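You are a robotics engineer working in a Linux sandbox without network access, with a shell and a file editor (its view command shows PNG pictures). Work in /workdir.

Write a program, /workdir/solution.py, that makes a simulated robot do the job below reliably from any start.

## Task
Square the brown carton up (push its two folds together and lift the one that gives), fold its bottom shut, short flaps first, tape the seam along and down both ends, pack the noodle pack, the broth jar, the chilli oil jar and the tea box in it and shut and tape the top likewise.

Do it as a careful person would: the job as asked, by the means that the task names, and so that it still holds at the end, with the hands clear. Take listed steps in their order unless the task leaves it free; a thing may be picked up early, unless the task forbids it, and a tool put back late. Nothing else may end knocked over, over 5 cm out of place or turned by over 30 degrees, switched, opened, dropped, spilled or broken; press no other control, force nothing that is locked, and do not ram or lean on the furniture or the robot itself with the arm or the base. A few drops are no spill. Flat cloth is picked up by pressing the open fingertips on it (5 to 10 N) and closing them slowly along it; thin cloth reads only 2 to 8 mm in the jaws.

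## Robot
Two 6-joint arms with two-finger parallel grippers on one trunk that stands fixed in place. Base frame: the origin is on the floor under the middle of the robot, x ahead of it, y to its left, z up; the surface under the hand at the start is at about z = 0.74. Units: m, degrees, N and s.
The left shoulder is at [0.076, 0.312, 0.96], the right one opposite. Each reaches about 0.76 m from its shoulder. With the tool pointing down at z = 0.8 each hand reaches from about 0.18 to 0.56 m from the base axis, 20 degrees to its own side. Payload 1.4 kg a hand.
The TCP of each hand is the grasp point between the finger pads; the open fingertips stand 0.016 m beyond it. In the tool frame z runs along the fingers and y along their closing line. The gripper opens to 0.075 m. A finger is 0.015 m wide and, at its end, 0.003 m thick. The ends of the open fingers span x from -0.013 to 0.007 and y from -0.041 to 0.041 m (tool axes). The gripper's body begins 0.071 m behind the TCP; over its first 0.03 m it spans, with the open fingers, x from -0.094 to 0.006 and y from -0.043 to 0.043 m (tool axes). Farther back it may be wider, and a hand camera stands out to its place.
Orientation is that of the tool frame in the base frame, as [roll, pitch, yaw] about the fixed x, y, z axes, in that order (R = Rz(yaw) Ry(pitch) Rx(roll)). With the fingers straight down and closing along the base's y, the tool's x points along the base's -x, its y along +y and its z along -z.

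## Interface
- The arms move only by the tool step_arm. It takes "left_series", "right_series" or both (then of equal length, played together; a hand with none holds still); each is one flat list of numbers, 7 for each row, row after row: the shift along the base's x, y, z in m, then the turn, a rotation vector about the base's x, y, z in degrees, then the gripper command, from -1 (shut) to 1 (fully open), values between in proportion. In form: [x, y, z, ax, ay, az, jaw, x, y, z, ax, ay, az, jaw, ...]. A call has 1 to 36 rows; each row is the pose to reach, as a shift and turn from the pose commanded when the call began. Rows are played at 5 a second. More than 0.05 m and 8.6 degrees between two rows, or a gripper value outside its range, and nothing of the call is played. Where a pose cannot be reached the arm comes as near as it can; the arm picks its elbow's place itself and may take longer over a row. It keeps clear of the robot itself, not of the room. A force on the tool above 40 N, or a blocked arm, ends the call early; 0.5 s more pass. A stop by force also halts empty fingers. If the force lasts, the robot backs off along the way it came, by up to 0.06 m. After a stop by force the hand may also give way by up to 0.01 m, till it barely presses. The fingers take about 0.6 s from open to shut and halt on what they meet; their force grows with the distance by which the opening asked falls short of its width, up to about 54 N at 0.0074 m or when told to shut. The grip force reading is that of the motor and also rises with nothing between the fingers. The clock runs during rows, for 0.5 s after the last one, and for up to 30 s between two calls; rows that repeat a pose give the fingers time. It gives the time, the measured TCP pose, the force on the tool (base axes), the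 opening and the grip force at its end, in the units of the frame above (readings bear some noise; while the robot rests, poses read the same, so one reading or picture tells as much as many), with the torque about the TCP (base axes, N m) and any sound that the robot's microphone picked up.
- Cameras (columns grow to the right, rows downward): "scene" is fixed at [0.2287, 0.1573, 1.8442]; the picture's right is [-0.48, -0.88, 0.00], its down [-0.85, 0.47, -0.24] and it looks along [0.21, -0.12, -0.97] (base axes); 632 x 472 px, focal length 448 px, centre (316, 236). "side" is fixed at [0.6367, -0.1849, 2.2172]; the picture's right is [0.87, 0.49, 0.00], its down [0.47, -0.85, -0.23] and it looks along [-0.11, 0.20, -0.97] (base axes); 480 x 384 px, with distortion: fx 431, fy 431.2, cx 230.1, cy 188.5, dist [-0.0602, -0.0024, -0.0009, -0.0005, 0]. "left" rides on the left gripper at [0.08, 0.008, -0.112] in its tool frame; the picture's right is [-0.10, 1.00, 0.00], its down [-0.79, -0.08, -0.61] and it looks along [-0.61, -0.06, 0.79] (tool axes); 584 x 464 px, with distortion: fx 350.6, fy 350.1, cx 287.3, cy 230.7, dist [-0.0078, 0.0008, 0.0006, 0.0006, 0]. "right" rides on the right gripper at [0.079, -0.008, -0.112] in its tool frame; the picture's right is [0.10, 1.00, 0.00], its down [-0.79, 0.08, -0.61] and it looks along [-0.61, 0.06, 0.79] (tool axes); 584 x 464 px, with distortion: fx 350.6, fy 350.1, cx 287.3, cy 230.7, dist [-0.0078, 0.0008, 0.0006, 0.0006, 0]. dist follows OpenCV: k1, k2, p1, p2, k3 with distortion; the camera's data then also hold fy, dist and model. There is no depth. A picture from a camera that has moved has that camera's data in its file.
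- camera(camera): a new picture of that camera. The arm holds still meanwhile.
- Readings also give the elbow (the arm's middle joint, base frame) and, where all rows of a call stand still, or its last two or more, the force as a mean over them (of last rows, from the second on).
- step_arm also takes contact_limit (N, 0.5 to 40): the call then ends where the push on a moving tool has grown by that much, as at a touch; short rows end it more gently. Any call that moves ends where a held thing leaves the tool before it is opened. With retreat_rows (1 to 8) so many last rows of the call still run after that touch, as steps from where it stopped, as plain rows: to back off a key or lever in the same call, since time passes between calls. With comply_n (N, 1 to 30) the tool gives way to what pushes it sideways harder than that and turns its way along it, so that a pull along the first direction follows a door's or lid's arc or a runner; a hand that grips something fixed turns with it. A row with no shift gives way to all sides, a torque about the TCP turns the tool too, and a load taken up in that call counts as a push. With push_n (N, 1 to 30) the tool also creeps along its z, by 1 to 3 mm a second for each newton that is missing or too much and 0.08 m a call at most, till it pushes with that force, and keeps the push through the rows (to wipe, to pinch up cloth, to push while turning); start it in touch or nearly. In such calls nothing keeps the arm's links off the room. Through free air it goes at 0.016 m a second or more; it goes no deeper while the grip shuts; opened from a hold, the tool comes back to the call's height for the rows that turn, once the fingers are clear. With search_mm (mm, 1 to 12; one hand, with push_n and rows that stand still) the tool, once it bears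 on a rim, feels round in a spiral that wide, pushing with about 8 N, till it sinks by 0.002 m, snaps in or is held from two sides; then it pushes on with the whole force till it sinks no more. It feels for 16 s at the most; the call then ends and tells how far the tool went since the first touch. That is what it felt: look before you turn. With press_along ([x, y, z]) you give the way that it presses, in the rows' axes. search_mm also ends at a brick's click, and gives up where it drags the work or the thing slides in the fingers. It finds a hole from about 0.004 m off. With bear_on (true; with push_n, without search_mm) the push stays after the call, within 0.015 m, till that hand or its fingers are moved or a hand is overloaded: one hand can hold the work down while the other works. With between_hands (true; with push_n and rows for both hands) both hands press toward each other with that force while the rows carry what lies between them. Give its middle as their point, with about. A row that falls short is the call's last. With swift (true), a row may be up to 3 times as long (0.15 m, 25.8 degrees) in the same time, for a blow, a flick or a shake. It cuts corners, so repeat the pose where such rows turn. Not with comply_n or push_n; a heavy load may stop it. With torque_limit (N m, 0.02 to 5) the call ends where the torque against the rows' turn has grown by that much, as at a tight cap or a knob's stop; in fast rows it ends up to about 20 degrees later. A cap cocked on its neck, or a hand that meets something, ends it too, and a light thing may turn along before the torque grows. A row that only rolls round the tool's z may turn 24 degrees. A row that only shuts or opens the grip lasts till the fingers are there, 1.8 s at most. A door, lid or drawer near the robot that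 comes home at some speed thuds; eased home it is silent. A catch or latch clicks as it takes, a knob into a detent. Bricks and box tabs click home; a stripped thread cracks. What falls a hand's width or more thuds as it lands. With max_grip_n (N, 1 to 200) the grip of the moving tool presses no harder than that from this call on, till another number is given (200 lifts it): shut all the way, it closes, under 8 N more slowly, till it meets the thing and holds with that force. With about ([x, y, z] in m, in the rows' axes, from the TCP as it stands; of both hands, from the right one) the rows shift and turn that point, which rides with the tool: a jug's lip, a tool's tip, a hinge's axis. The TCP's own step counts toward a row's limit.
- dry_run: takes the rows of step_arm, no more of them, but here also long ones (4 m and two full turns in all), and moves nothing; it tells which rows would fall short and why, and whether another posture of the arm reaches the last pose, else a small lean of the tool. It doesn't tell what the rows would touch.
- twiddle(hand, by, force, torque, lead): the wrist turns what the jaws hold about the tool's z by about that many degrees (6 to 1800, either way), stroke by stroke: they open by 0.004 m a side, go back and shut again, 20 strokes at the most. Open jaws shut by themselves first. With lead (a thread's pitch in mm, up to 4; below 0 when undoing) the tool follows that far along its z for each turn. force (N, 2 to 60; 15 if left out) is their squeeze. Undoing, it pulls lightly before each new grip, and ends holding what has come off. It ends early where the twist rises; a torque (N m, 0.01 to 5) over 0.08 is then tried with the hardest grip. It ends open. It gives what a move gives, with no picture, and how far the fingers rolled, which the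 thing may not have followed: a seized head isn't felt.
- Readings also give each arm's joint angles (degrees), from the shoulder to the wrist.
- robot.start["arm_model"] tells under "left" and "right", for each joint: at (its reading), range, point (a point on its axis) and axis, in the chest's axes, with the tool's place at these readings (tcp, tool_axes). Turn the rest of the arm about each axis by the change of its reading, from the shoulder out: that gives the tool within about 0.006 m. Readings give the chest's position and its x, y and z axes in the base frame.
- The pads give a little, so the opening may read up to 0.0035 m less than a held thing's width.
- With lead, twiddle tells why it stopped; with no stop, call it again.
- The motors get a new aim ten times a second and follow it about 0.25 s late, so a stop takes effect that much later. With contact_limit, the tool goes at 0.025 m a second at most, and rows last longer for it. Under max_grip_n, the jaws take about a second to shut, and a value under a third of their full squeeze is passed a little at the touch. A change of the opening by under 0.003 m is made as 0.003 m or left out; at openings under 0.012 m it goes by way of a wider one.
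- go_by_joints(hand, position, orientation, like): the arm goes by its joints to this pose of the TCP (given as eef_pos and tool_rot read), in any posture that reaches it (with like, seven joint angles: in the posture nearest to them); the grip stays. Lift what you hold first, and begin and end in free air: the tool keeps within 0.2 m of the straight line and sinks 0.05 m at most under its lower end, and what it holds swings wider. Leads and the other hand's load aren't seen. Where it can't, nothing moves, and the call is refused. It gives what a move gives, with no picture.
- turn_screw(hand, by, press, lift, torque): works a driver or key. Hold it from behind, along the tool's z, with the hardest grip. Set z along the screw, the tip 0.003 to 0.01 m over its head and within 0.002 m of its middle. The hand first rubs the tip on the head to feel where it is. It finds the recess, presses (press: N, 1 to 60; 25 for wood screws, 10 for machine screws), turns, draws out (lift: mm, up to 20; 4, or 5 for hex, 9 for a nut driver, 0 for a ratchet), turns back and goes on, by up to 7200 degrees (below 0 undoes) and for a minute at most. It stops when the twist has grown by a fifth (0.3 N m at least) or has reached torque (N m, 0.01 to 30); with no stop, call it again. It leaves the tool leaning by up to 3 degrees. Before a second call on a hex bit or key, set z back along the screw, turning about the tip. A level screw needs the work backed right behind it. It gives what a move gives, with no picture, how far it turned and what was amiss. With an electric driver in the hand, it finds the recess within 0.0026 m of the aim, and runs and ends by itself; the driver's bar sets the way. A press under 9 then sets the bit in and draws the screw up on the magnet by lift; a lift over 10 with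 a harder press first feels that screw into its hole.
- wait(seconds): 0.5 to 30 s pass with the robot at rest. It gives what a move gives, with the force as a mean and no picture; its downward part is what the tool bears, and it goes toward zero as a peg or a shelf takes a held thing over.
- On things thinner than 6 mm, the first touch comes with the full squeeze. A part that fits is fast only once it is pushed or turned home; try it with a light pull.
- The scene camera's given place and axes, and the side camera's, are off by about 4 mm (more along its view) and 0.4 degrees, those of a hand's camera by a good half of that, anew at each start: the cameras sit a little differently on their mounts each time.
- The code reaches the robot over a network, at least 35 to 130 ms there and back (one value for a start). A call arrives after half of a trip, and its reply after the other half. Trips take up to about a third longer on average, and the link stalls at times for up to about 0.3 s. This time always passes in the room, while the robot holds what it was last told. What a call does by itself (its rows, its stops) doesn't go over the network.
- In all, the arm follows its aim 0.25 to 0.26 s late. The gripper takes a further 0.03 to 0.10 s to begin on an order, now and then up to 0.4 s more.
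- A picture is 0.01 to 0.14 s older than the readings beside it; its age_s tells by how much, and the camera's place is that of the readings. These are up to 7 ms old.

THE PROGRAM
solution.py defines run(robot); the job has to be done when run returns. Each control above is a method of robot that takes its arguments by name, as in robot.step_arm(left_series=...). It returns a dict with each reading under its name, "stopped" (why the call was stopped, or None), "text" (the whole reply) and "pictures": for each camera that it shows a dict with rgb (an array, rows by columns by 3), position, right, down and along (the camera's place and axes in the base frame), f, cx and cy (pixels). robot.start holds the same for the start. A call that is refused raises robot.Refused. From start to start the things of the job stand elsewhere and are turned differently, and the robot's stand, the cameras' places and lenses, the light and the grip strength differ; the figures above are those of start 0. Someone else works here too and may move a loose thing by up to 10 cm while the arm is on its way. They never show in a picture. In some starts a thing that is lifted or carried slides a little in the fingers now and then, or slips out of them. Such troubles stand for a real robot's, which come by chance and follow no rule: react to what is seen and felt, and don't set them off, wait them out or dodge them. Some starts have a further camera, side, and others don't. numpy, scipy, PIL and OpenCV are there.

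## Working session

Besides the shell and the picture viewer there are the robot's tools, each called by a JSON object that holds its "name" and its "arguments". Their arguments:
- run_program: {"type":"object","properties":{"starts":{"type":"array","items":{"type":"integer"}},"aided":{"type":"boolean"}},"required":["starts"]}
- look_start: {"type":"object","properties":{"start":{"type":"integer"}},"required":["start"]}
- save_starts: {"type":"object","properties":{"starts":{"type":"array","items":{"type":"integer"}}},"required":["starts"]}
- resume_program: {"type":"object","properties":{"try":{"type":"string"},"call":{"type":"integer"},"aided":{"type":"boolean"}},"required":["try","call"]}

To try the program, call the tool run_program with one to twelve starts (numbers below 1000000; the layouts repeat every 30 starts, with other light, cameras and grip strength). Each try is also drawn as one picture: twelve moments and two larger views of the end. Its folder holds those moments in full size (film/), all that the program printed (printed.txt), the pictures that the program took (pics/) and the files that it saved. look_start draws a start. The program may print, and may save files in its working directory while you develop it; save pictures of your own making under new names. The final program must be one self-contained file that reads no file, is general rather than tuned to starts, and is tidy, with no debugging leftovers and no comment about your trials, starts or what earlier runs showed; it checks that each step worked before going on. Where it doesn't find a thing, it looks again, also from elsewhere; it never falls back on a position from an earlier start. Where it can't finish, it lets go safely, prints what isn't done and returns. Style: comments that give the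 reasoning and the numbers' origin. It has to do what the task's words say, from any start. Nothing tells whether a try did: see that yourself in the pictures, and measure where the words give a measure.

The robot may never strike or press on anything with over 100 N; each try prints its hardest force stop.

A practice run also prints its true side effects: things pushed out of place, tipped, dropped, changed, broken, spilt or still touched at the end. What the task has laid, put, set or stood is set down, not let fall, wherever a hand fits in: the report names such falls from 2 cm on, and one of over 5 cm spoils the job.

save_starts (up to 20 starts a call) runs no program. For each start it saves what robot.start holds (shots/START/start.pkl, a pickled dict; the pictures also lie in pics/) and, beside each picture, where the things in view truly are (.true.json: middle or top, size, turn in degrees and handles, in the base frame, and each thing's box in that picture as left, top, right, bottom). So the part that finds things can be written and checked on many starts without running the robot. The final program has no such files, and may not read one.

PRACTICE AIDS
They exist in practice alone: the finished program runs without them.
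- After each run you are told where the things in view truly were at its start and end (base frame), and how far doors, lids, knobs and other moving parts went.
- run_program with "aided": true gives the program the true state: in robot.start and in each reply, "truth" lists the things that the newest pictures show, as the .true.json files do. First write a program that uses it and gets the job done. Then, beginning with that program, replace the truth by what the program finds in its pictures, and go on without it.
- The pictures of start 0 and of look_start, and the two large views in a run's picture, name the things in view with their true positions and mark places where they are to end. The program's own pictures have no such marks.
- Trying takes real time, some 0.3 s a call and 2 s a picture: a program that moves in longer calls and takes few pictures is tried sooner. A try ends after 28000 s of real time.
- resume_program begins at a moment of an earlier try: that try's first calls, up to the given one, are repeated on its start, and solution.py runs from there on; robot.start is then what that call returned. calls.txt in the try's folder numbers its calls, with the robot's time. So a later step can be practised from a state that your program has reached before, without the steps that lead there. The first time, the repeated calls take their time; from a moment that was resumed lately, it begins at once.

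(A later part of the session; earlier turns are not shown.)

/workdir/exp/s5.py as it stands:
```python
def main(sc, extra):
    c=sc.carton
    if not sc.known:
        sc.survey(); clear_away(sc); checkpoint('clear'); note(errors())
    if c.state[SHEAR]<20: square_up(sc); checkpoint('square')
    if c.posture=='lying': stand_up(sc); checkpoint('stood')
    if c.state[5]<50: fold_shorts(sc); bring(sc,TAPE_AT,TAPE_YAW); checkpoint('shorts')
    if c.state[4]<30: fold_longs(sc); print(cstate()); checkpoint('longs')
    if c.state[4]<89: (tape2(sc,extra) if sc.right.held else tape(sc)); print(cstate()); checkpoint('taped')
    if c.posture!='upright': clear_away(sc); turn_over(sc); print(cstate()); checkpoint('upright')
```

```bash
cd /workdir; wc -l src/*.py exp/s5.py
```

```text
   186 src/a_geom.py
   291 src/b_motion.py
   191 src/c_shapes.py
   386 src/d_vision.py
   111 src/dev.py
   120 src/e_plan.py
   238 src/f_scene.py
   262 src/g_handle.py
   235 src/h_carton.py
   180 src/i_fold.py
   115 src/j_tape.py
    10 exp/s5.py
  2325 total
```

```bash
cd /workdir; cat src/h_carton.py; cat exp/s5.py; cat mk
```

```text
# ---------------------------------------------------------------- setting the carton up

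# Where the arms have the most slack: to square the carton, to fold and pack it, and to tape it.
FLAT_AT, FOLD_AT, TAPE_AT = vec(0.42, 0, TABLE), vec(0.35, 0, TABLE), vec(0.48, -0.04, TABLE)
FLIP_AT = vec(0.44, 0, TABLE)
TAPE_YAW = 146                      # the seam then points at the left shoulder


def leaning(out, angle, camera=None):
    """Tool axes with the fingers pointing down and the hand leaning toward a level direction."""
    return tool(-cosd(angle) * Z - sind(angle) * out, out if camera is None else camera)


def from_above(hand, p):
    """Tool axes as nearly upright as the reach to a point on the table allows."""
    back = level(mount(hand.side) - p)
    return leaning(unit(back), np.interp(norm(back), (0.4, 0.6), (5, 27)), -X)


def back_off(scene, shifts):
    """Hands that press on something ease off where they are, then move by given shifts."""
    scene.rig.go({h: [To(h.at, push=0 * Z, time=0.6), To(h.at + shift, speed=0.1)] for h, shift in shifts.items()})


def watch(scene, **free):
    """See where the carton is; its walls' angle and its flaps' may be left open by some degrees."""
    spread = scene.carton.spread.copy()
    spread[SHEAR], spread[BOTTOM:TOP], spread[TOP:] = (free.get(k, 0) for k in ('shear', 'bottom', 'top'))
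    try:
        return scene.locate(scene.carton, spread)
    except Lost:
        hands = [h for h in scene.hands if not h.held]
        scene.rest(*hands)
        scene.find([scene.carton], [scene.shoot(c) for c in scene.fixed], hands)
        return scene.locate(scene.carton, spread, hands)


def drag(scene):
    """Slide the flat carton under two fingertips to the middle, its bottom flaps toward the robot."""
    carton, (left, right) = scene.carton, scene.hands
    spots = block(np.linspace(-0.15, 0.15, 11), np.linspace(-0.09, 0.09, 7), (0,))
    for _ in range(10):
        watch(scene)
        shift, twist = level(FLAT_AT - carton.centre), wrap(-90 - carton.yaw)
        if norm(shift) < 0.028 and abs(twist) < 8:
            return
        # Only the middle has been cleared for swinging it round.
        twist = np.clip(twist, *vec(-1, 1) * (65 if norm(shift) < 0.04 else 10))
        tracks = np.array([level(carton.centre + k * shift, TABLE + 0.008) + spots @ Rz(carton.yaw + k * twist).T
                           for k in np.linspace(0, 1, 5)])
        # The tips grip card only when steep, so they go where they stay near their shoulders,
        # over the table, and far enough apart for the hands.
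        far = [np.linalg.norm(tracks[..., :2] - mount(h.side)[:2], axis=2).max(0).clip(0.45)
               + (0.28 - tracks[..., 0].min(0)).clip(0) * 9 for h in scene.hands]
        apart = (tracks[:, :, None, 1] - tracks[:, None, :, 1]).min(0)
        cost = np.maximum(far[0][:, None], far[1]) + 5 * (0.17 - apart).clip(0) - 0.2 * apart
        ways = {h: tracks[:, k] for h, k in zip(scene.hands, np.unravel_index(cost.argmin(), cost.shape))}
        left.point = right.point = TIP
        scene.reach({h: (w[0] + 0.035 * Z, from_above(h, w[0])) for h, w in ways.items()}, jaw=-1)
        scene.rig.go({h: [To(w[0], speed=0.06), To(push=-7 * Z)] for h, w in ways.items()}, rest=0)
        # Pressed with 7 N, it takes 2.5 N to slide.
        time = max(0.3, *(norm(w[1] - w[0]) / 0.07 for w in ways.values()))
        scene.rig.go({h: [To(b, from_above(h, b), push=-7 * Z + 2.5 * (b - a) / (norm(b - a) + 0.001), time=time)
                          for a, b in zip(w, w[1:])] for h, w in ways.items()})
        scene.rig.insist()
        back_off(scene, {h: 0.07 * Z + 0.04 * h.sign * Y for h in scene.hands})
        carton.put(carton.centre + shift, carton.yaw + twist)
    raise Stuck('the flat carton cannot be brought to the middle')


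def open_out(scene, height):
    """Push the flat carton's folds together and lift the right one; False if it did not give.

    The right tip meets its fold at a height over the table, on the upper of the two layers. The creases spring back by about 47 degrees, so the walls go on to 135.
    """
    carton, rig, (left, right) = scene.carton, scene.rig, scene.hands
    u, v = Rz(carton.yaw)[:, :2].T
    middle, out = level(carton.centre), {left: -u, right: u}
    folds = {h: middle + (LONG + SHORT) / 2 * out[h] for h in out}
    left.point = right.point = TIP
    scene.reach({h: (level(folds[h] + 0.025 * out[h], TABLE + 0.035),
                     tool(-sind(50) * out[h] + 0.1 * v - cosd(50) * Z, -v)) for h in out}, jaw=-1)
    rig.go({h: [To(level(h.aim, TABLE - 0.002), push=-2 * Z, speed=0.04)] for h in out}, rest=0.4)
    if max(abs(h.at[2] - TABLE) for h in out) > 0.018:
        back_off(scene, {h: 0.06 * Z for h in out})
        raise Lost('something is in the way beside the flat carton')
    z = {left: left.at[2] + 0.0015, right: right.at[2] + height}
    rig.go({h: [To(level(folds[h] + 0.02 * out[h], z[h]), push=0 * Z)] for h in out})
    rig.settle(left, right, within=0.001)
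    rig.go({left: [To(level(folds[left], z[left]), push=4 * u - Z, speed=0.03)],
            right: [To(level(folds[right], z[right]), push=-4 * u, speed=0.03)]}, rest=0.6)
    corner, fold = left.at, right.at
    hinge = fold - SHORT * u

    def arc(angle):
        return hinge + (SHORT - 0.005) * (cosd(angle) * u + sind(angle) * Z) + 0.005 * cosd(min(angle, 90)) * u
    # Nearly flat, the push has next to no lever, so it starts hard and eases as the walls rise.
    steps = ((0, 19), (7, 19), (14, 17), (22, 12), (30, 8), (42, 4))
    done = rig.go({left: [To(corner, push=force * u - 2 * Z, time=1.2) for _, force in steps],
                   right: [To(arc(angle), push=-force * u, time=1.2) for angle, force in steps]})
    # At 42 degrees the folds are 23 mm nearer; a tip that has slipped off is far from its path.
    nearer = norm(fold - corner) - norm(right.at - left.at)
    if not done or nearer < 0.012 or max(norm(cross(h.at - h.aim, v)) for h in out) > 0.025:
        back_off(scene, {h: 0.06 * Z + 0.03 * out[h] for h in out})
        return False
    rig.go({left: [To(push=2 * u - 2 * Z)],
            right: [To(arc(a), push=-2 * (sind(a) * u - cosd(a) * Z), speed=0.07) for a in range(55, 136, 10)]})
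    rig.wait(12)                    # the creases creep for about 10 s
    right.go(*[To(arc(a), push=0 * Z, speed=0.05) for a in range(125, 64, -10)])
    back_off(scene, {h: 0.06 * out[h] + 0.04 * Z for h in out})
    carton.state[SHEAR] = 88
    carton.put(hinge - LONG / 2 * u, carton.yaw)
    return True


def square_up(scene):
    carton = scene.carton
    for height in (0.006, 0.007, 0.005, 0.008, 0.006, 0.004):
        drag(scene)
        if open_out(scene, height):
            watch(scene, shear=15)
            if carton.state[SHEAR] > 70:
                return
            break
    raise Stuck('the carton does not open out')


def stand_up(scene):
    """Pinch the upper bottom flap and swing the tube onto its top end."""
    carton, (left, right) = scene.carton, scene.hands

    def pinch(frame, pitch):
        # The fingers slant in from the right, which keeps the wrist clear of its ends.
        return frame @ tool(cosd(35) * (Ry(-pitch) @ -Z) + sind(35) * Y, -Y)
    frame = Rz(carton.yaw + 90)
    top = carton.centre + frame @ vec(0, -SHORT / 2 * cosd(carton.state[SHEAR]), HALF[0])
    p, R = top + frame @ vec(-HINGE[0] - 0.05, -0.02, 0.015), pinch(frame, 65)
    right.point = TCP
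    scene.travel({left: resting(left), right: right.joints(p - 0.06 * R[:, 2], R)}, jaw=1)
    right.go(To(p, speed=0.06))
    scene.rig.settle(right)
    right.go(To(jaw=-1, time=1), rest=0.6, max_grip_n=20)
    end = FOLD_AT + vec(HALF[0], -0.02, 0.208)
    # It rolls over its far edge, and goes sideways only once it hangs: a drag would shear it.
    aside = p[1] + 0.005 - end[1]
    right.go(*[To(end + vec(x, y, z), pinch(np.eye(3), pitch), speed=0.08, spin=25) for pitch, x, y, z in (
        (45, -0.035, aside, 0.012), (20, -0.015, aside, 0.04), (0, 0, aside, 0.03), (-3, 0, 0, 0.02))],
        To(end - 0.003 * Z, push=-2 * Z, speed=0.03), rest=0.4)
    right.go(To(right.at, push=0 * Z), To(jaw=opening(0.04), time=0.8), To(right.at - 0.06 * right.R[:, 2], speed=0.08))
    carton.posture = 'bottom up'
    carton.put(FOLD_AT, -90)
    watch(scene, shear=15, bottom=4)


# ---------------------------------------------------------------- the standing carton


def seam(carton):
    """The level directions along the seam, to the left, and across it, away from the robot."""
    along = Rz(wrap(carton.yaw - 90, 180) + 90) @ X
    return along, cross(along, Z)


def cage(scene, place, yaw, diagonal=None):
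    """Take two opposite corners between the open fingers and slide the carton to a place.

    Yaw is the seam's heading there. The left hand takes the far corner if the diagonal is 1 and
    the near one if it is -1; by default, that which keeps the hands most nearly side by side.
    """
    carton, rig = scene.carton, scene.rig
    start, first = level(carton.centre), heading(seam(carton)[0])
    diagonal = diagonal or (1 if first + yaw > 180 else -1)
    # The tips go 20 mm under the walls' top, and the hands lean enough to clear standing flaps.
    z, width = carton.centre[2] + HINGE[1] - 0.02, 0.055

    def hold(hand, k, gap=0.0, skew=0.0):
        now = first + k * (yaw - first)
        frame = Rz(now) @ np.diag([hand.sign, -hand.sign * diagonal, 1])
        # The wrists have slack only when they lean to their own sides, however the corner faces.
        slant = np.clip(diagonal * (now - 90 - 8 * hand.sign), 21, 65)
        corner = frame @ vec(HALF[1] + skew, HALF[0], 0)
        p = corner + frame @ vec(gap - width / 2 * sind(slant), gap - width / 2 * cosd(slant), 0)
        return (level(start + k * (place - start) + p, z), leaning(frame @ Rz(slant) @ X, 49),
                -2.5 * unit(corner))
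    # Where the walls are not yet square, the corners stand out along the seam.
    skew = SHORT / 2 * abs(cosd(carton.state[SHEAR]))
    for hand in scene.hands:
        hand.point = TIP - 0.013 * X        # the fingertips' upper edge, which leads
    scene.reach({h: hold(h, 0, 0.02, skew)[:2] for h in scene.hands}, jaw=opening(width))
    rig.go({h: [To(hold(h, 0, 0, skew)[0], speed=0.05), To(*hold(h, 0), time=1)] for h in scene.hands}, rest=0.4)
    time = max(0.2, norm(level(place - start)) / 0.07 / 4, abs(yaw - first) / 20 / 4)
    rig.go({h: [To(*hold(h, k), time=time) for k in (0.25, 0.5, 0.75, 1)] for h in scene.hands}, rest=0.4)
    rig.insist()
    back_off(scene, {h: hold(h, 1, 0.025)[0] - hold(h, 1)[0] + 0.015 * Z for h in scene.hands})
    carton.put(place, carton.yaw + yaw - first)


def bring(scene, place, yaw):
    """Slide the standing carton until it is seen at a place, with its seam at a heading."""
    carton = scene.carton
    for tolerance in (1, 1, 1.5, 2):
        watch(scene)
        if (norm(level(carton.centre - place)) < 0.02 * tolerance
                and abs(heading(seam(carton)[0]) - yaw) < 6 * tolerance):
            return
        cage(scene, place, yaw)
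    raise Stuck('the carton cannot be brought into place')


def turn_over(scene):
    """Clasp the taped carton by its ends, lift it, roll the wrists and set it on its bottom.

    The tips press below its centre of weight, so that it hangs upright even if it slips.
    """
    carton, rig = scene.carton, scene.rig
    bring(scene, FLIP_AT, 90)
    start, along = level(carton.centre), seam(carton)[0]

    def clasp(hand, share, z, roll, slant, gap=0.0):
        out = hand.sign * unit(along + share * (Y - along))
        # The tips have friction only when the fingers are nearly square to the wall.
        return (level(start + share * (FOLD_AT - start), z) + (HALF[1] + 0.002 + gap) * out,
                leaning(out, slant, Ry(roll) @ -X), -7 * out)
    scene.left.point = scene.right.point = TIP
    scene.reach({h: clasp(h, 0, 0.83, -90, 72, 0.03)[:2] for h in scene.hands}, jaw=-1)
    rig.go({h: [To(clasp(h, 0, 0.825, -90, 72)[0], speed=0.04), To(*clasp(h, 0, 0.825, -90, 72))] for h in scene.hands}, rest=0.4)
    # Its corners sweep 0.11 m round the tips.
    way = ((0.1, 0.875, -80, 72), (0.3, 0.885, -45, 74), (0.5, 0.885, 0, 74), (0.7, 0.885, 45, 74),
           (0.9, 0.865, 90, 72), (1, 0.816, 90, 66))
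    rig.go({h: [To(*clasp(h, *stop), speed=0.06, spin=30) for stop in way] for h in scene.hands}, rest=0.4)
    back_off(scene, {h: 0.04 * h.sign * Y + 0.01 * Z for h in scene.hands})
    # Rolled about its seam, the carton's frame keeps its heading.
    carton.posture = 'upright'
    carton.put(FOLD_AT, -90)
    watch(scene)
def main(sc, extra):
    c=sc.carton
    if not sc.known:
        sc.survey(); clear_away(sc); checkpoint('clear'); note(errors())
    if c.state[SHEAR]<20: square_up(sc); checkpoint('square')
    if c.posture=='lying': stand_up(sc); checkpoint('stood')
    if c.state[5]<50: fold_shorts(sc); bring(sc,TAPE_AT,TAPE_YAW); checkpoint('shorts')
    if c.state[4]<30: fold_longs(sc); print(cstate()); checkpoint('longs')
    if c.state[4]<89: (tape2(sc,extra) if sc.right.held else tape(sc)); print(cstate()); checkpoint('taped')
    if c.posture!='upright': clear_away(sc); turn_over(sc); print(cstate()); checkpoint('upright')
#!/usr/bin/env python3
# mk experiment.py [run_prefix checkpoint]  -> solution.py (library + dev helpers + experiment); all starts of that run are embedded
import sys,glob,pickle
parts=sorted(glob.glob('/workdir/src/[a-y]_*.py'))+['/workdir/src/dev.py']+['/workdir/exp/'+f for f in sys.argv[1].split(',')]
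s=''.join(open(f).read() for f in parts); R=[]
for run,ck in zip(sys.argv[2::2],sys.argv[3::2]):
    for f in sorted(glob.glob(f'/workdir/runs/{run}*/ck_{ck}.pkl')):
        b=open(f,'rb').read(); R.append(b.hex()); print('resume',f.split('/')[-2],pickle.loads(b)[0])
if R: s+=f'\nRESUME={R!r}\n'
compile(s,'solution.py','exec'); open('/workdir/solution.py','w').write(s)
```

```bash
cd /workdir; cat src/b_motion.py; cat src/dev.py
```

```text
# ---------------------------------------------------------------- moving


class Stuck(Exception):
    """A step cannot be done."""


class Lost(Stuck):
    """A thing is not where, or not as, it should be."""


class Slipped(Stuck):
    """A hand has lost what it held."""


class Hand:
    """One arm: where it is meant to be, and what is commanded to get it there.

    Joint angles are kept as the robot reads them, places as they truly are. The command leads
    the wanted angles by the friction's lag and by the bend that the wanted push needs, so a path
    is given as places and forces of a working point of the tool.
    """

    def __init__(self, rig, side):
        self.rig, self.side, self.sign = rig, side, SIDE[side]
        self.error = np.zeros(len(ARM_SPREAD))
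        self.jaw = opening(self.width)
        self.point = TIP
        self.load = (0.0, TCP)      # the weight held, and where in the tool's axes it hangs
        self.held = None
        self.adopt()

    def adopt(self):
        """Take the measured pose as the commanded one, as the robot does after a stop."""
        self.cmd, self.q = self.read, self.measured
        self.lead, self.sag, self.push = np.zeros(6), np.zeros(6), np.zeros(3)

    def droop(self, q):
        """Degrees by which the load bends the joints."""
        return np.degrees(self.load[0] * jacobian(self.side, q, self.load[1])[2] / SPRING)

    def pose(self, q):
        return true_pose(self.side, q, self.error, self.load)

    def solve(self, p, R):
        """Read joint angles that truly bring the TCP to a pose, or None."""
        back = turn(-self.error[9:12])
        base = mount(self.side)
        q = ik(self.side, base + back @ (p - base - self.error[6:9] / 1000), back @ R)
        return None if q is None else q - joint_error(self.side, q - self.error[:6], self.error, self.load)

    @property
    def read(self):
        r = self.rig.reading
        R = Rotation.from_euler('xyz', r[self.side + '_tool_rot'], degrees=True).as_matrix()
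        return np.array(r[self.side + '_eef_pos'], float), R

    @property
    def measured(self):
        """Joint angles from the pose's reading, which is finer than their own."""
        q = ik(self.side, *self.read)
        return np.delete(self.rig.reading[self.side + '_joint angles'], 2) if q is None else q

    @property
    def tcp(self):
        return self.pose(self.measured)

    @property
    def at(self):
        """Measured place of the working point."""
        p, R = self.tcp
        return p + R @ self.point

    @property
    def aim(self):
        """Wanted place of the working point."""
        p, R = self.pose(self.q)
        return p + R @ self.point

    @property
    def R(self):
        return self.pose(self.q)[1]

    @property
    def width(self):
        return self.rig.reading[self.side + '_width']

    @property
    def holds(self):
        """Whether the jaws, told to shut, are kept apart by something."""
        return self.width > 0.012

    @property
    def force(self):
        """What the working point pushes with, from how far it lags behind its command."""
        q = self.measured
        J = jacobian(self.side, q, self.point)
        bend = np.radians(ik(self.side, *self.cmd) - q - self.lead - self.droop(q))
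        return np.linalg.solve(J / SPRING @ J.T, J @ bend)

    def joints(self, p, R):
        """Joint angles that bring the working point to p; at the edge of reach the tool leans."""
        q = self.solve(p - R @ self.point, R)
        if q is not None and (LIMITS[0] <= q).all() and (q <= LIMITS[1]).all():
            return q

        def miss(q):
            there, axes = self.pose(q)
            return np.r_[5000 * (there + axes @ self.point - p), turn_of(axes @ R.T)]
        first = np.clip(self.q if q is None else q, LIMITS[0] + 0.1, LIMITS[1] - 0.1)
        fit = least_squares(miss, first, bounds=LIMITS, xtol=1e-5)
        if norm(fit.fun) > 40:
            raise Stuck(f'the {self.side} arm does not reach {np.round(p, 3)}')
        return fit.x

    def path(self, *stops):
        """A function of time giving (joints, push, jaw) along the stops, and its duration."""
        legs, q, p, R, push, jaw = [], self.q, self.aim, self.R, self.push, self.jaw
        for s in stops:
            if s.q is None:
                p1, R1 = p if s.p is None else s.p, R if s.R is None else s.R
                swing = None
            else:
                p1, R1 = self.pose(s.q)
                p1 = p1 + R1 @ self.point
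                swing = (self.joints(p, R) if q is None else q, s.q)
            push1 = push if s.push is None else np.asarray(s.push, float)
            jaw = jaw if s.jaw is None else s.jaw
            rv = turn_of(R1 @ R.T)
            time = s.time or max(0.2, norm(p1 - p) / s.speed, norm(rv) / s.spin,
                                 norm(push1 - push) / 15)
            legs.append((time, p, p1, R, rv, push, push1, jaw, swing))
            q, p, R, push = s.q, p1, R1, push1

        def sample(t):
            for leg in legs:
                if t <= leg[0] + 1e-6 or leg is legs[-1]:
                    break
                t -= leg[0]
            time, p0, p1, R0, rv, f0, f1, jaw, swing = leg
            k = min(1.0, t / time)
            if swing:
                q = swing[0] + k * (swing[1] - swing[0])
            else:
                q = self.joints(p0 + k * (p1 - p0), turn(k * rv) @ R0)
            return q, f0 + k * (f1 - f0), jaw
        return sample, sum(leg[0] for leg in legs)

    def command(self, q, push, lead, sag):
        J = jacobian(self.side, q, self.point)
        bend = J.T @ push / SPRING
        # With the tool 0.1 m behind its command at a light push, the robot takes the arm for blocked.
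        most = max(0.088, 0.006 * norm(push))
        bend = np.degrees(bend) * most / max(most, norm(J @ bend))
        q = np.clip(q + bend + lead + sag, RANGE[:, 0] + 0.7, RANGE[:, 1] - 0.7)
        return fk(self.side, q)

    def rows(self, samples):
        """States (joints, push, jaw, lead, sag, commanded pose) for the samples of a path."""
        out, last, lead = [], self.q, self.lead
        missing = self.sag - self.droop(self.q)         # a new load is taken up over a few rows
        for q, push, jaw in samples:
            lead = np.clip(lead + 4 * (q - last), -np.maximum(STICK, -lead), np.maximum(STICK, lead))
            missing = missing * max(0.0, 1 - 3 / (abs(missing).sum() + 1e-9))
            sag = self.droop(q) + missing
            out.append((q, push, jaw, lead, sag, self.command(q, push, lead, sag)))
            last = q
        return out

    def bridge(self, row):
        """Rows that lead from where a stop has left the arm to a row of its path."""
        self.cmd = p, R = self.read
        shift, twist = row[-1][0] - p, turn_of(row[-1][1] @ R.T)
        return [(*row[:-1], (p + k * shift, turn(k * twist) @ R)) for k in np.linspace(0, 1, 7)[1:-1]]

    def go(self, *stops, **how):
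        return self.rig.go({self: stops}, **how)


class To:
    """A stop on a path: a pose, or joint angles to swing to; what is left out stays as it was."""

    def __init__(self, p=None, R=None, push=None, jaw=None, speed=0.15, spin=35, time=None, q=None):
        self.p, self.R, self.push, self.jaw, self.q = p, R, push, jaw, q
        self.speed, self.spin, self.time = speed, spin, time


def opening(width):
    """The jaw command for an opening in m."""
    return float(np.clip(width / 0.0375 - 1, -1, 1))


class Rig:
    """The robot with its two hands."""

    def __init__(self, robot):
        self.robot, self.reading = robot, robot.start
        self.hands = self.left, self.right = Hand(self, 'left'), Hand(self, 'right')
        self.heard = ''             # the replies to the last path, which name its sounds

    def go(self, paths, rest=0.2, **options):
        """Play the hands' paths together; False if the robot stopped them."""
        plans = {h: h.path(*stops) for h, stops in paths.items()}
        duration = max(t for _, t in plans.values())
        count = int(np.ceil(duration * 5 - 1e-6))
        for _ in range(8):
            times = duration * np.arange(1, count + 1) / count
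            rows = {h: h.rows([f(t) for t in times]) for h, (f, _) in plans.items()}
            excess = max(self.longest_step(h, r) for h, r in rows.items())
            if excess <= 1:
                break
            count = int(np.ceil(count * min(excess * 1.05, 2)))
        else:
            raise Stuck('a path is too abrupt for the arm')
        still = int(round(rest * 5))
        return self.play({h: r + r[-1:] * still for h, r in rows.items()}, **options)

    @staticmethod
    def longest_step(hand, rows):
        """The longest step between rows, as a share of what the robot takes (0.05 m, 8.6 degrees)."""
        poses = [hand.cmd] + [r[-1] for r in rows]
        return max(max(norm(b[0] - a[0]) / 0.048, norm(turn_of(b[1] @ a[1].T)) / 8.2)
                   for a, b in zip(poses, poses[1:]))

    def play(self, rows, **options):
        self.heard = ''
        while all(rows.values()):
            # A call's turns count from its start, so it must not turn by half a circle or more.
            count = min(36, *map(len, rows.values()))
            while any(norm(turn_of(row[-1][1] @ h.cmd[1].T)) > 150 for h, r in rows.items() for row in r[:count]):
                count -= 1
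            series = {}
            for h, r in rows.items():
                p0, R0 = h.cmd
                series[h.side + '_series'] = [float(x) for _, _, jaw, _, _, (p, R) in r[:count]
                                              for x in (*(p - p0), *turn_of(R @ R0.T), jaw)]
                h.q, h.push, h.jaw, h.lead, h.sag, h.cmd = r[count - 1]
            self.reading = self.robot.step_arm(**series, **options)
            self.heard += self.reading['text']
            stop = self.reading['stopped'] or ''
            false_alarm = any(f'({h.side} hand): the held thing left' in stop and not h.held for h in rows)
            if false_alarm:
                # The robot takes card that was between open fingers for a load: go on from there.
                count = min(count, int(re.search(r'row (\d+)', stop)[1])) - 1
                rows = {h: r[:count] + h.bridge(r[count]) + r[count:] for h, r in rows.items()}
            elif stop or 'out of reach' in self.reading['text']:
                for h in rows:
                    h.adopt() if stop else self.retake(h)
                return False
            rows = {h: r[count:] for h, r in rows.items()}
        return True

    def retake(self, hand):
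        """After a row fell short the commanded pose is not known, so the measured one is ordered."""
        hand.adopt()
        with contextlib.suppress(self.robot.Refused):
            self.reading = self.robot.go_by_joints(
                hand=hand.side, position=list(self.reading[hand.side + '_eef_pos']),
                orientation=list(self.reading[hand.side + '_tool_rot']), like=list(self.reading[hand.side + '_joint angles']))

    def settle(self, *hands, within=0.002, tries=3):
        """In free air: nudge each joint that friction left short until the point is in place."""
        for _ in range(tries):
            rows = {}
            for h in hands:
                if norm(h.at - h.aim) > within:
                    miss = h.q - h.measured
                    same_way = miss * h.lead > 0
                    lead = np.where(same_way, h.lead + miss, np.sign(miss) * STICK * 0.9)
                    lead = np.clip(np.where(abs(miss) > 0.12, lead, h.lead), -3, 3)
                    rows[h] = [(h.q, h.push, h.jaw, lead, h.sag, h.command(h.q, h.push, lead, h.sag))] * 2
            if not rows or not self.play(rows):
                return

    def insist(self):
        """Both hands slide something: they push on sideways until their points are in place."""
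        for _ in range(3):
            misses = np.array([level(h.aim - h.at) for h in self.hands])
            # How far apart they are is up to the thing.
            between = unit(level(self.left.at - self.right.at))
            misses -= np.outer((0.5, -0.5), (misses[0] - misses[1]) @ between * between)
            if np.linalg.norm(misses, axis=1).max() < 0.005:
                return
            # Sideways the arms give by 7 mm a newton.
            self.go({h: [To(push=h.push + miss / 0.007, time=0.4)] for h, miss in zip(self.hands, misses)}, rest=0.4)

    def wait(self, seconds):
        self.reading = self.robot.wait(seconds=seconds)



# ---- development only
import pickle, sys, os, time, io
np.set_printoptions(precision=3, suppress=True, linewidth=200)
QUIET=['out of reach','leant']
class Spy:
    """Logs every call; counts calls so that checkpoints can be resumed."""
    def __init__(s, robot, n0=0):
        s._r = robot; s.start = robot.start; s.Refused = robot.Refused; s.n = n0; s.log = []; s.truth = robot.start.get('truth', []); s.clock = 0; s.rd=robot.start; s.known={}
    def __getattr__(s, name):
        f = getattr(s._r, name)
        def call(**k):
            r = f(**k); s.n += 1; s.truth = r.get('truth', []); s.clock = r.get('clock', s.clock)
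            if r['stopped']: print(f'  ({s.n}) STOP', r['stopped'][:150])
            for line in r['text'].split('\n'):
                if any(w in line for w in QUIET): print(f'  ({s.n})', line.replace('approached as far as the arm can','')[:170])
            e = {a: b for a, b in r.items() if a not in ('pictures',)}
            if name == 'camera':
                p = r['pictures'][k['camera']]
                cv2.imwrite(f"c{s.n:04d}_{k['camera']}.jpg", p['rgb'][:, :, ::-1], [1, 97, cv2.IMWRITE_JPEG_SAMPLING_FACTOR, 0x111111])
                e['cam'] = {a: b for a, b in p.items() if a != 'rgb'}; e['scene']=freeze(SCENE[0])
            s.known.update({t['name']:t for t in s.truth})
            s.log.append((s.n, name, k, e))
            return r
        return call
    def dump(s):
        pickle.dump(s.log, open('log.pkl', 'wb'))
SCENE=[None]
def freeze(sc):
    T=[sc.carton,sc.gun]+sc.goods
    return pickle.dumps(dict(hands={h.side:{k:(v if k!='held' else v and v.name) for k,v in h.__dict__.items() if k!='rig'} for h in sc.hands},
        cams={n:{k:v for k,v in c.__dict__.items() if k!='hand'} for n,c in sc.cameras.items()},
        things={t.name:{k:v for k,v in t.__dict__.items() if k not in('shape','colours','dots','size','weight','period','spread')} for t in T}, known=[t.name for t in sc.known],
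        reading={k:v for k,v in sc.rig.reading.items() if k not in('pictures','truth','text','arm_model')}, extra={k:v for k,v in sc.__dict__.items() if k in getattr(sc,'KEEP',())}))
def thaw(spy,b):
    d=pickle.loads(b); spy.start={**d['reading'],**spy.start,'pictures':{}}; sc=Scene(spy); T={t.name:t for t in [sc.carton,sc.gun]+sc.goods}
    for h in sc.hands: h.__dict__.update(d['hands'][h.side]); h.held=T.get(h.held)
    for n,c in d['cams'].items():
        k=Camera.__new__(Camera); k.__dict__.update(c); k.hand=getattr(sc.rig,n,None); sc.cameras[n]=k
        if k.hand: k.error=k.hand.error
    sc.fixed=[c for c in sc.cameras.values() if not c.hand]
    for n,t in d['things'].items(): T[n].__dict__.update(t)
    sc.known=[T[n] for n in d['known']]; sc.__dict__.update(d['extra']); return sc
def checkpoint(name, extra=None):
    sc=SCENE[0]; pickle.dump((sc.rig.robot.n, freeze(sc), extra), open(f'ck_{name}.pkl', 'wb'))
    print(f'== {name} call {sc.rig.robot.n} t={sc.rig.robot.clock:.0f} cpu={time.process_time():.0f}')
def begin(robot):
    ck=None
    if 'RESUME' in globals():
        key=lambda r:np.r_[r['left_eef_pos'],r['right_eef_pos']]; C=[pickle.loads(bytes.fromhex(x)) for x in RESUME]
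        ck=min(C,key=lambda c:norm(key(pickle.loads(c[1])['reading'])-key(robot.start))) if 'left_eef_pos' in robot.start else C[0]
    spy = Spy(robot, ck[0] if ck else 0)
    SCENE[0]=thaw(spy,ck[1]) if ck else Scene(spy)
    return SCENE[0], (ck[2] if ck else None)
def truth(cam=None):
    r=SCENE[0].rig.robot
    if cam: r.camera(camera=cam)
    return {t['name'].replace('brown carton ', ''): t for t in r.truth}
def show(tag, *hands):
    sc=SCENE[0]; o = f'({sc.rig.robot.n}) {tag}'
    for h in hands or sc.hands:
        o += f" |{h.side[0]} {np.round(h.at, 3)} e{np.round((h.at - h.aim) * 1000).astype(int)} F{np.round(h.force, 1)}"
        if h.width > 0.001 and h.jaw < opening(h.width) - 0.03: o += f' w{h.width}'
    print(o)
def flaps():
    t=truth(); return ' '.join(f"{''.join(w[0] for w in k.split())}={v['now']:.0f}" for k,v in sorted(t.items()) if 'now' in v and abs(v['now'])>2.5)
def errors(*things):
    sc=SCENE[0]; K=sc.rig.robot.known; o=''
    for t in things or sc.known:
        tr=K.get({'tape gun':'red tape gun','carton':'brown carton inside'}.get(t.name,t.name))
        if not tr: o+=f' {t.name[:3]} ?'; continue
        c=np.array(tr.get('centre',tr.get('top')))
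        if t is sc.carton and t.posture=='lying': u=Rz(tr['yaw'])@X; c=c+.039*cross(Z,u)+.07*cosd(t.state[SHEAR])*u
        o+=f" {t.name[:3]} {np.round(t.state[:2]-1000*c[:2]).astype(int)}"+(f"{wrap(t.yaw-tr['yaw'],t.period):.0f}" if t.period else '')
    return o
SLACK=[]
_j=Hand.joints
def _joints(self,p,R):
    SLACK.append((round(slack(self.solve(p-R@self.point,R))),self.side[0],self.rig.robot.n)); return _j(self,p,R)
Hand.joints=_joints
def slacks(lim=3):
    o={}
    for s,h,n in SLACK:
        if s<lim: o[(n,h)]=min(s,o.get((n,h),99))
    if o: print('slack',' '.join(f'{n}{h}:{s}' for (n,h),s in o.items()))
def run(robot):
    sc, extra = begin(robot)
    try: main(sc, extra)
    except Exception as e:
        import traceback; print(f'({sc.rig.robot.n})',''.join(traceback.format_exception(e)[-4:])[-600:])
    finally: sc.rig.robot.dump(); slacks()
def cstate():
    sc=SCENE[0]; c=sc.carton; r=sc.rig.robot; t={k.replace('brown carton ',''):v for k,v in r.known.items()}; n=truth()
    o=f'({r.n}) {c.posture} {np.round(c.state).astype(int).tolist()}'
    for k,v in n.items():
        if 'wall' in k and 'now' in v: o+=f" shear {180-v['now'] if 'back' in k else v['now']:.0f}"; break
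    i=n.get('inside')
    if i: o+=f" in {i['top']} {i['yaw']}"
    return o+' '+' '.join(f"{''.join(w[0] for w in k.split()[:2])}={v['now']:.0f}" for k,v in sorted(n.items()) if 'flap' in k and abs(v['now'])>2.5)
_w=globals().get('watch')
def watch(sc,**k):
    f=_w(sc,**k); note(cstate(),f'sup {f.support:.2f} n{f.count} d{np.round(f.doubt[:4],1)}'); return f
def note(*a):
    print(*a,file=open('notes.txt','a'))

def gunerr():
    sc=SCENE[0]; t=truth().get('red tape gun'); g=sc.gun
    if t is None or g.grip is None: return 'gun -'
    p,G=compose(sc.right.tcp,g.grip); a,n=seam(sc.carton); e=np.array(t['centre'])-p; hd=np.array(t['handles'][0])-np.array(t['centre'])
    m=G@vec(-.0934,-.0182,0)
    return f"gun e(s,l,z) {np.round(1000*vec(e@a,e@n,e[2])).astype(int)} handle {np.round(1000*vec((hd-m)@a,(hd-m)@n,(hd-m)[2])).astype(int)} tilt {t['tilt']}"
```

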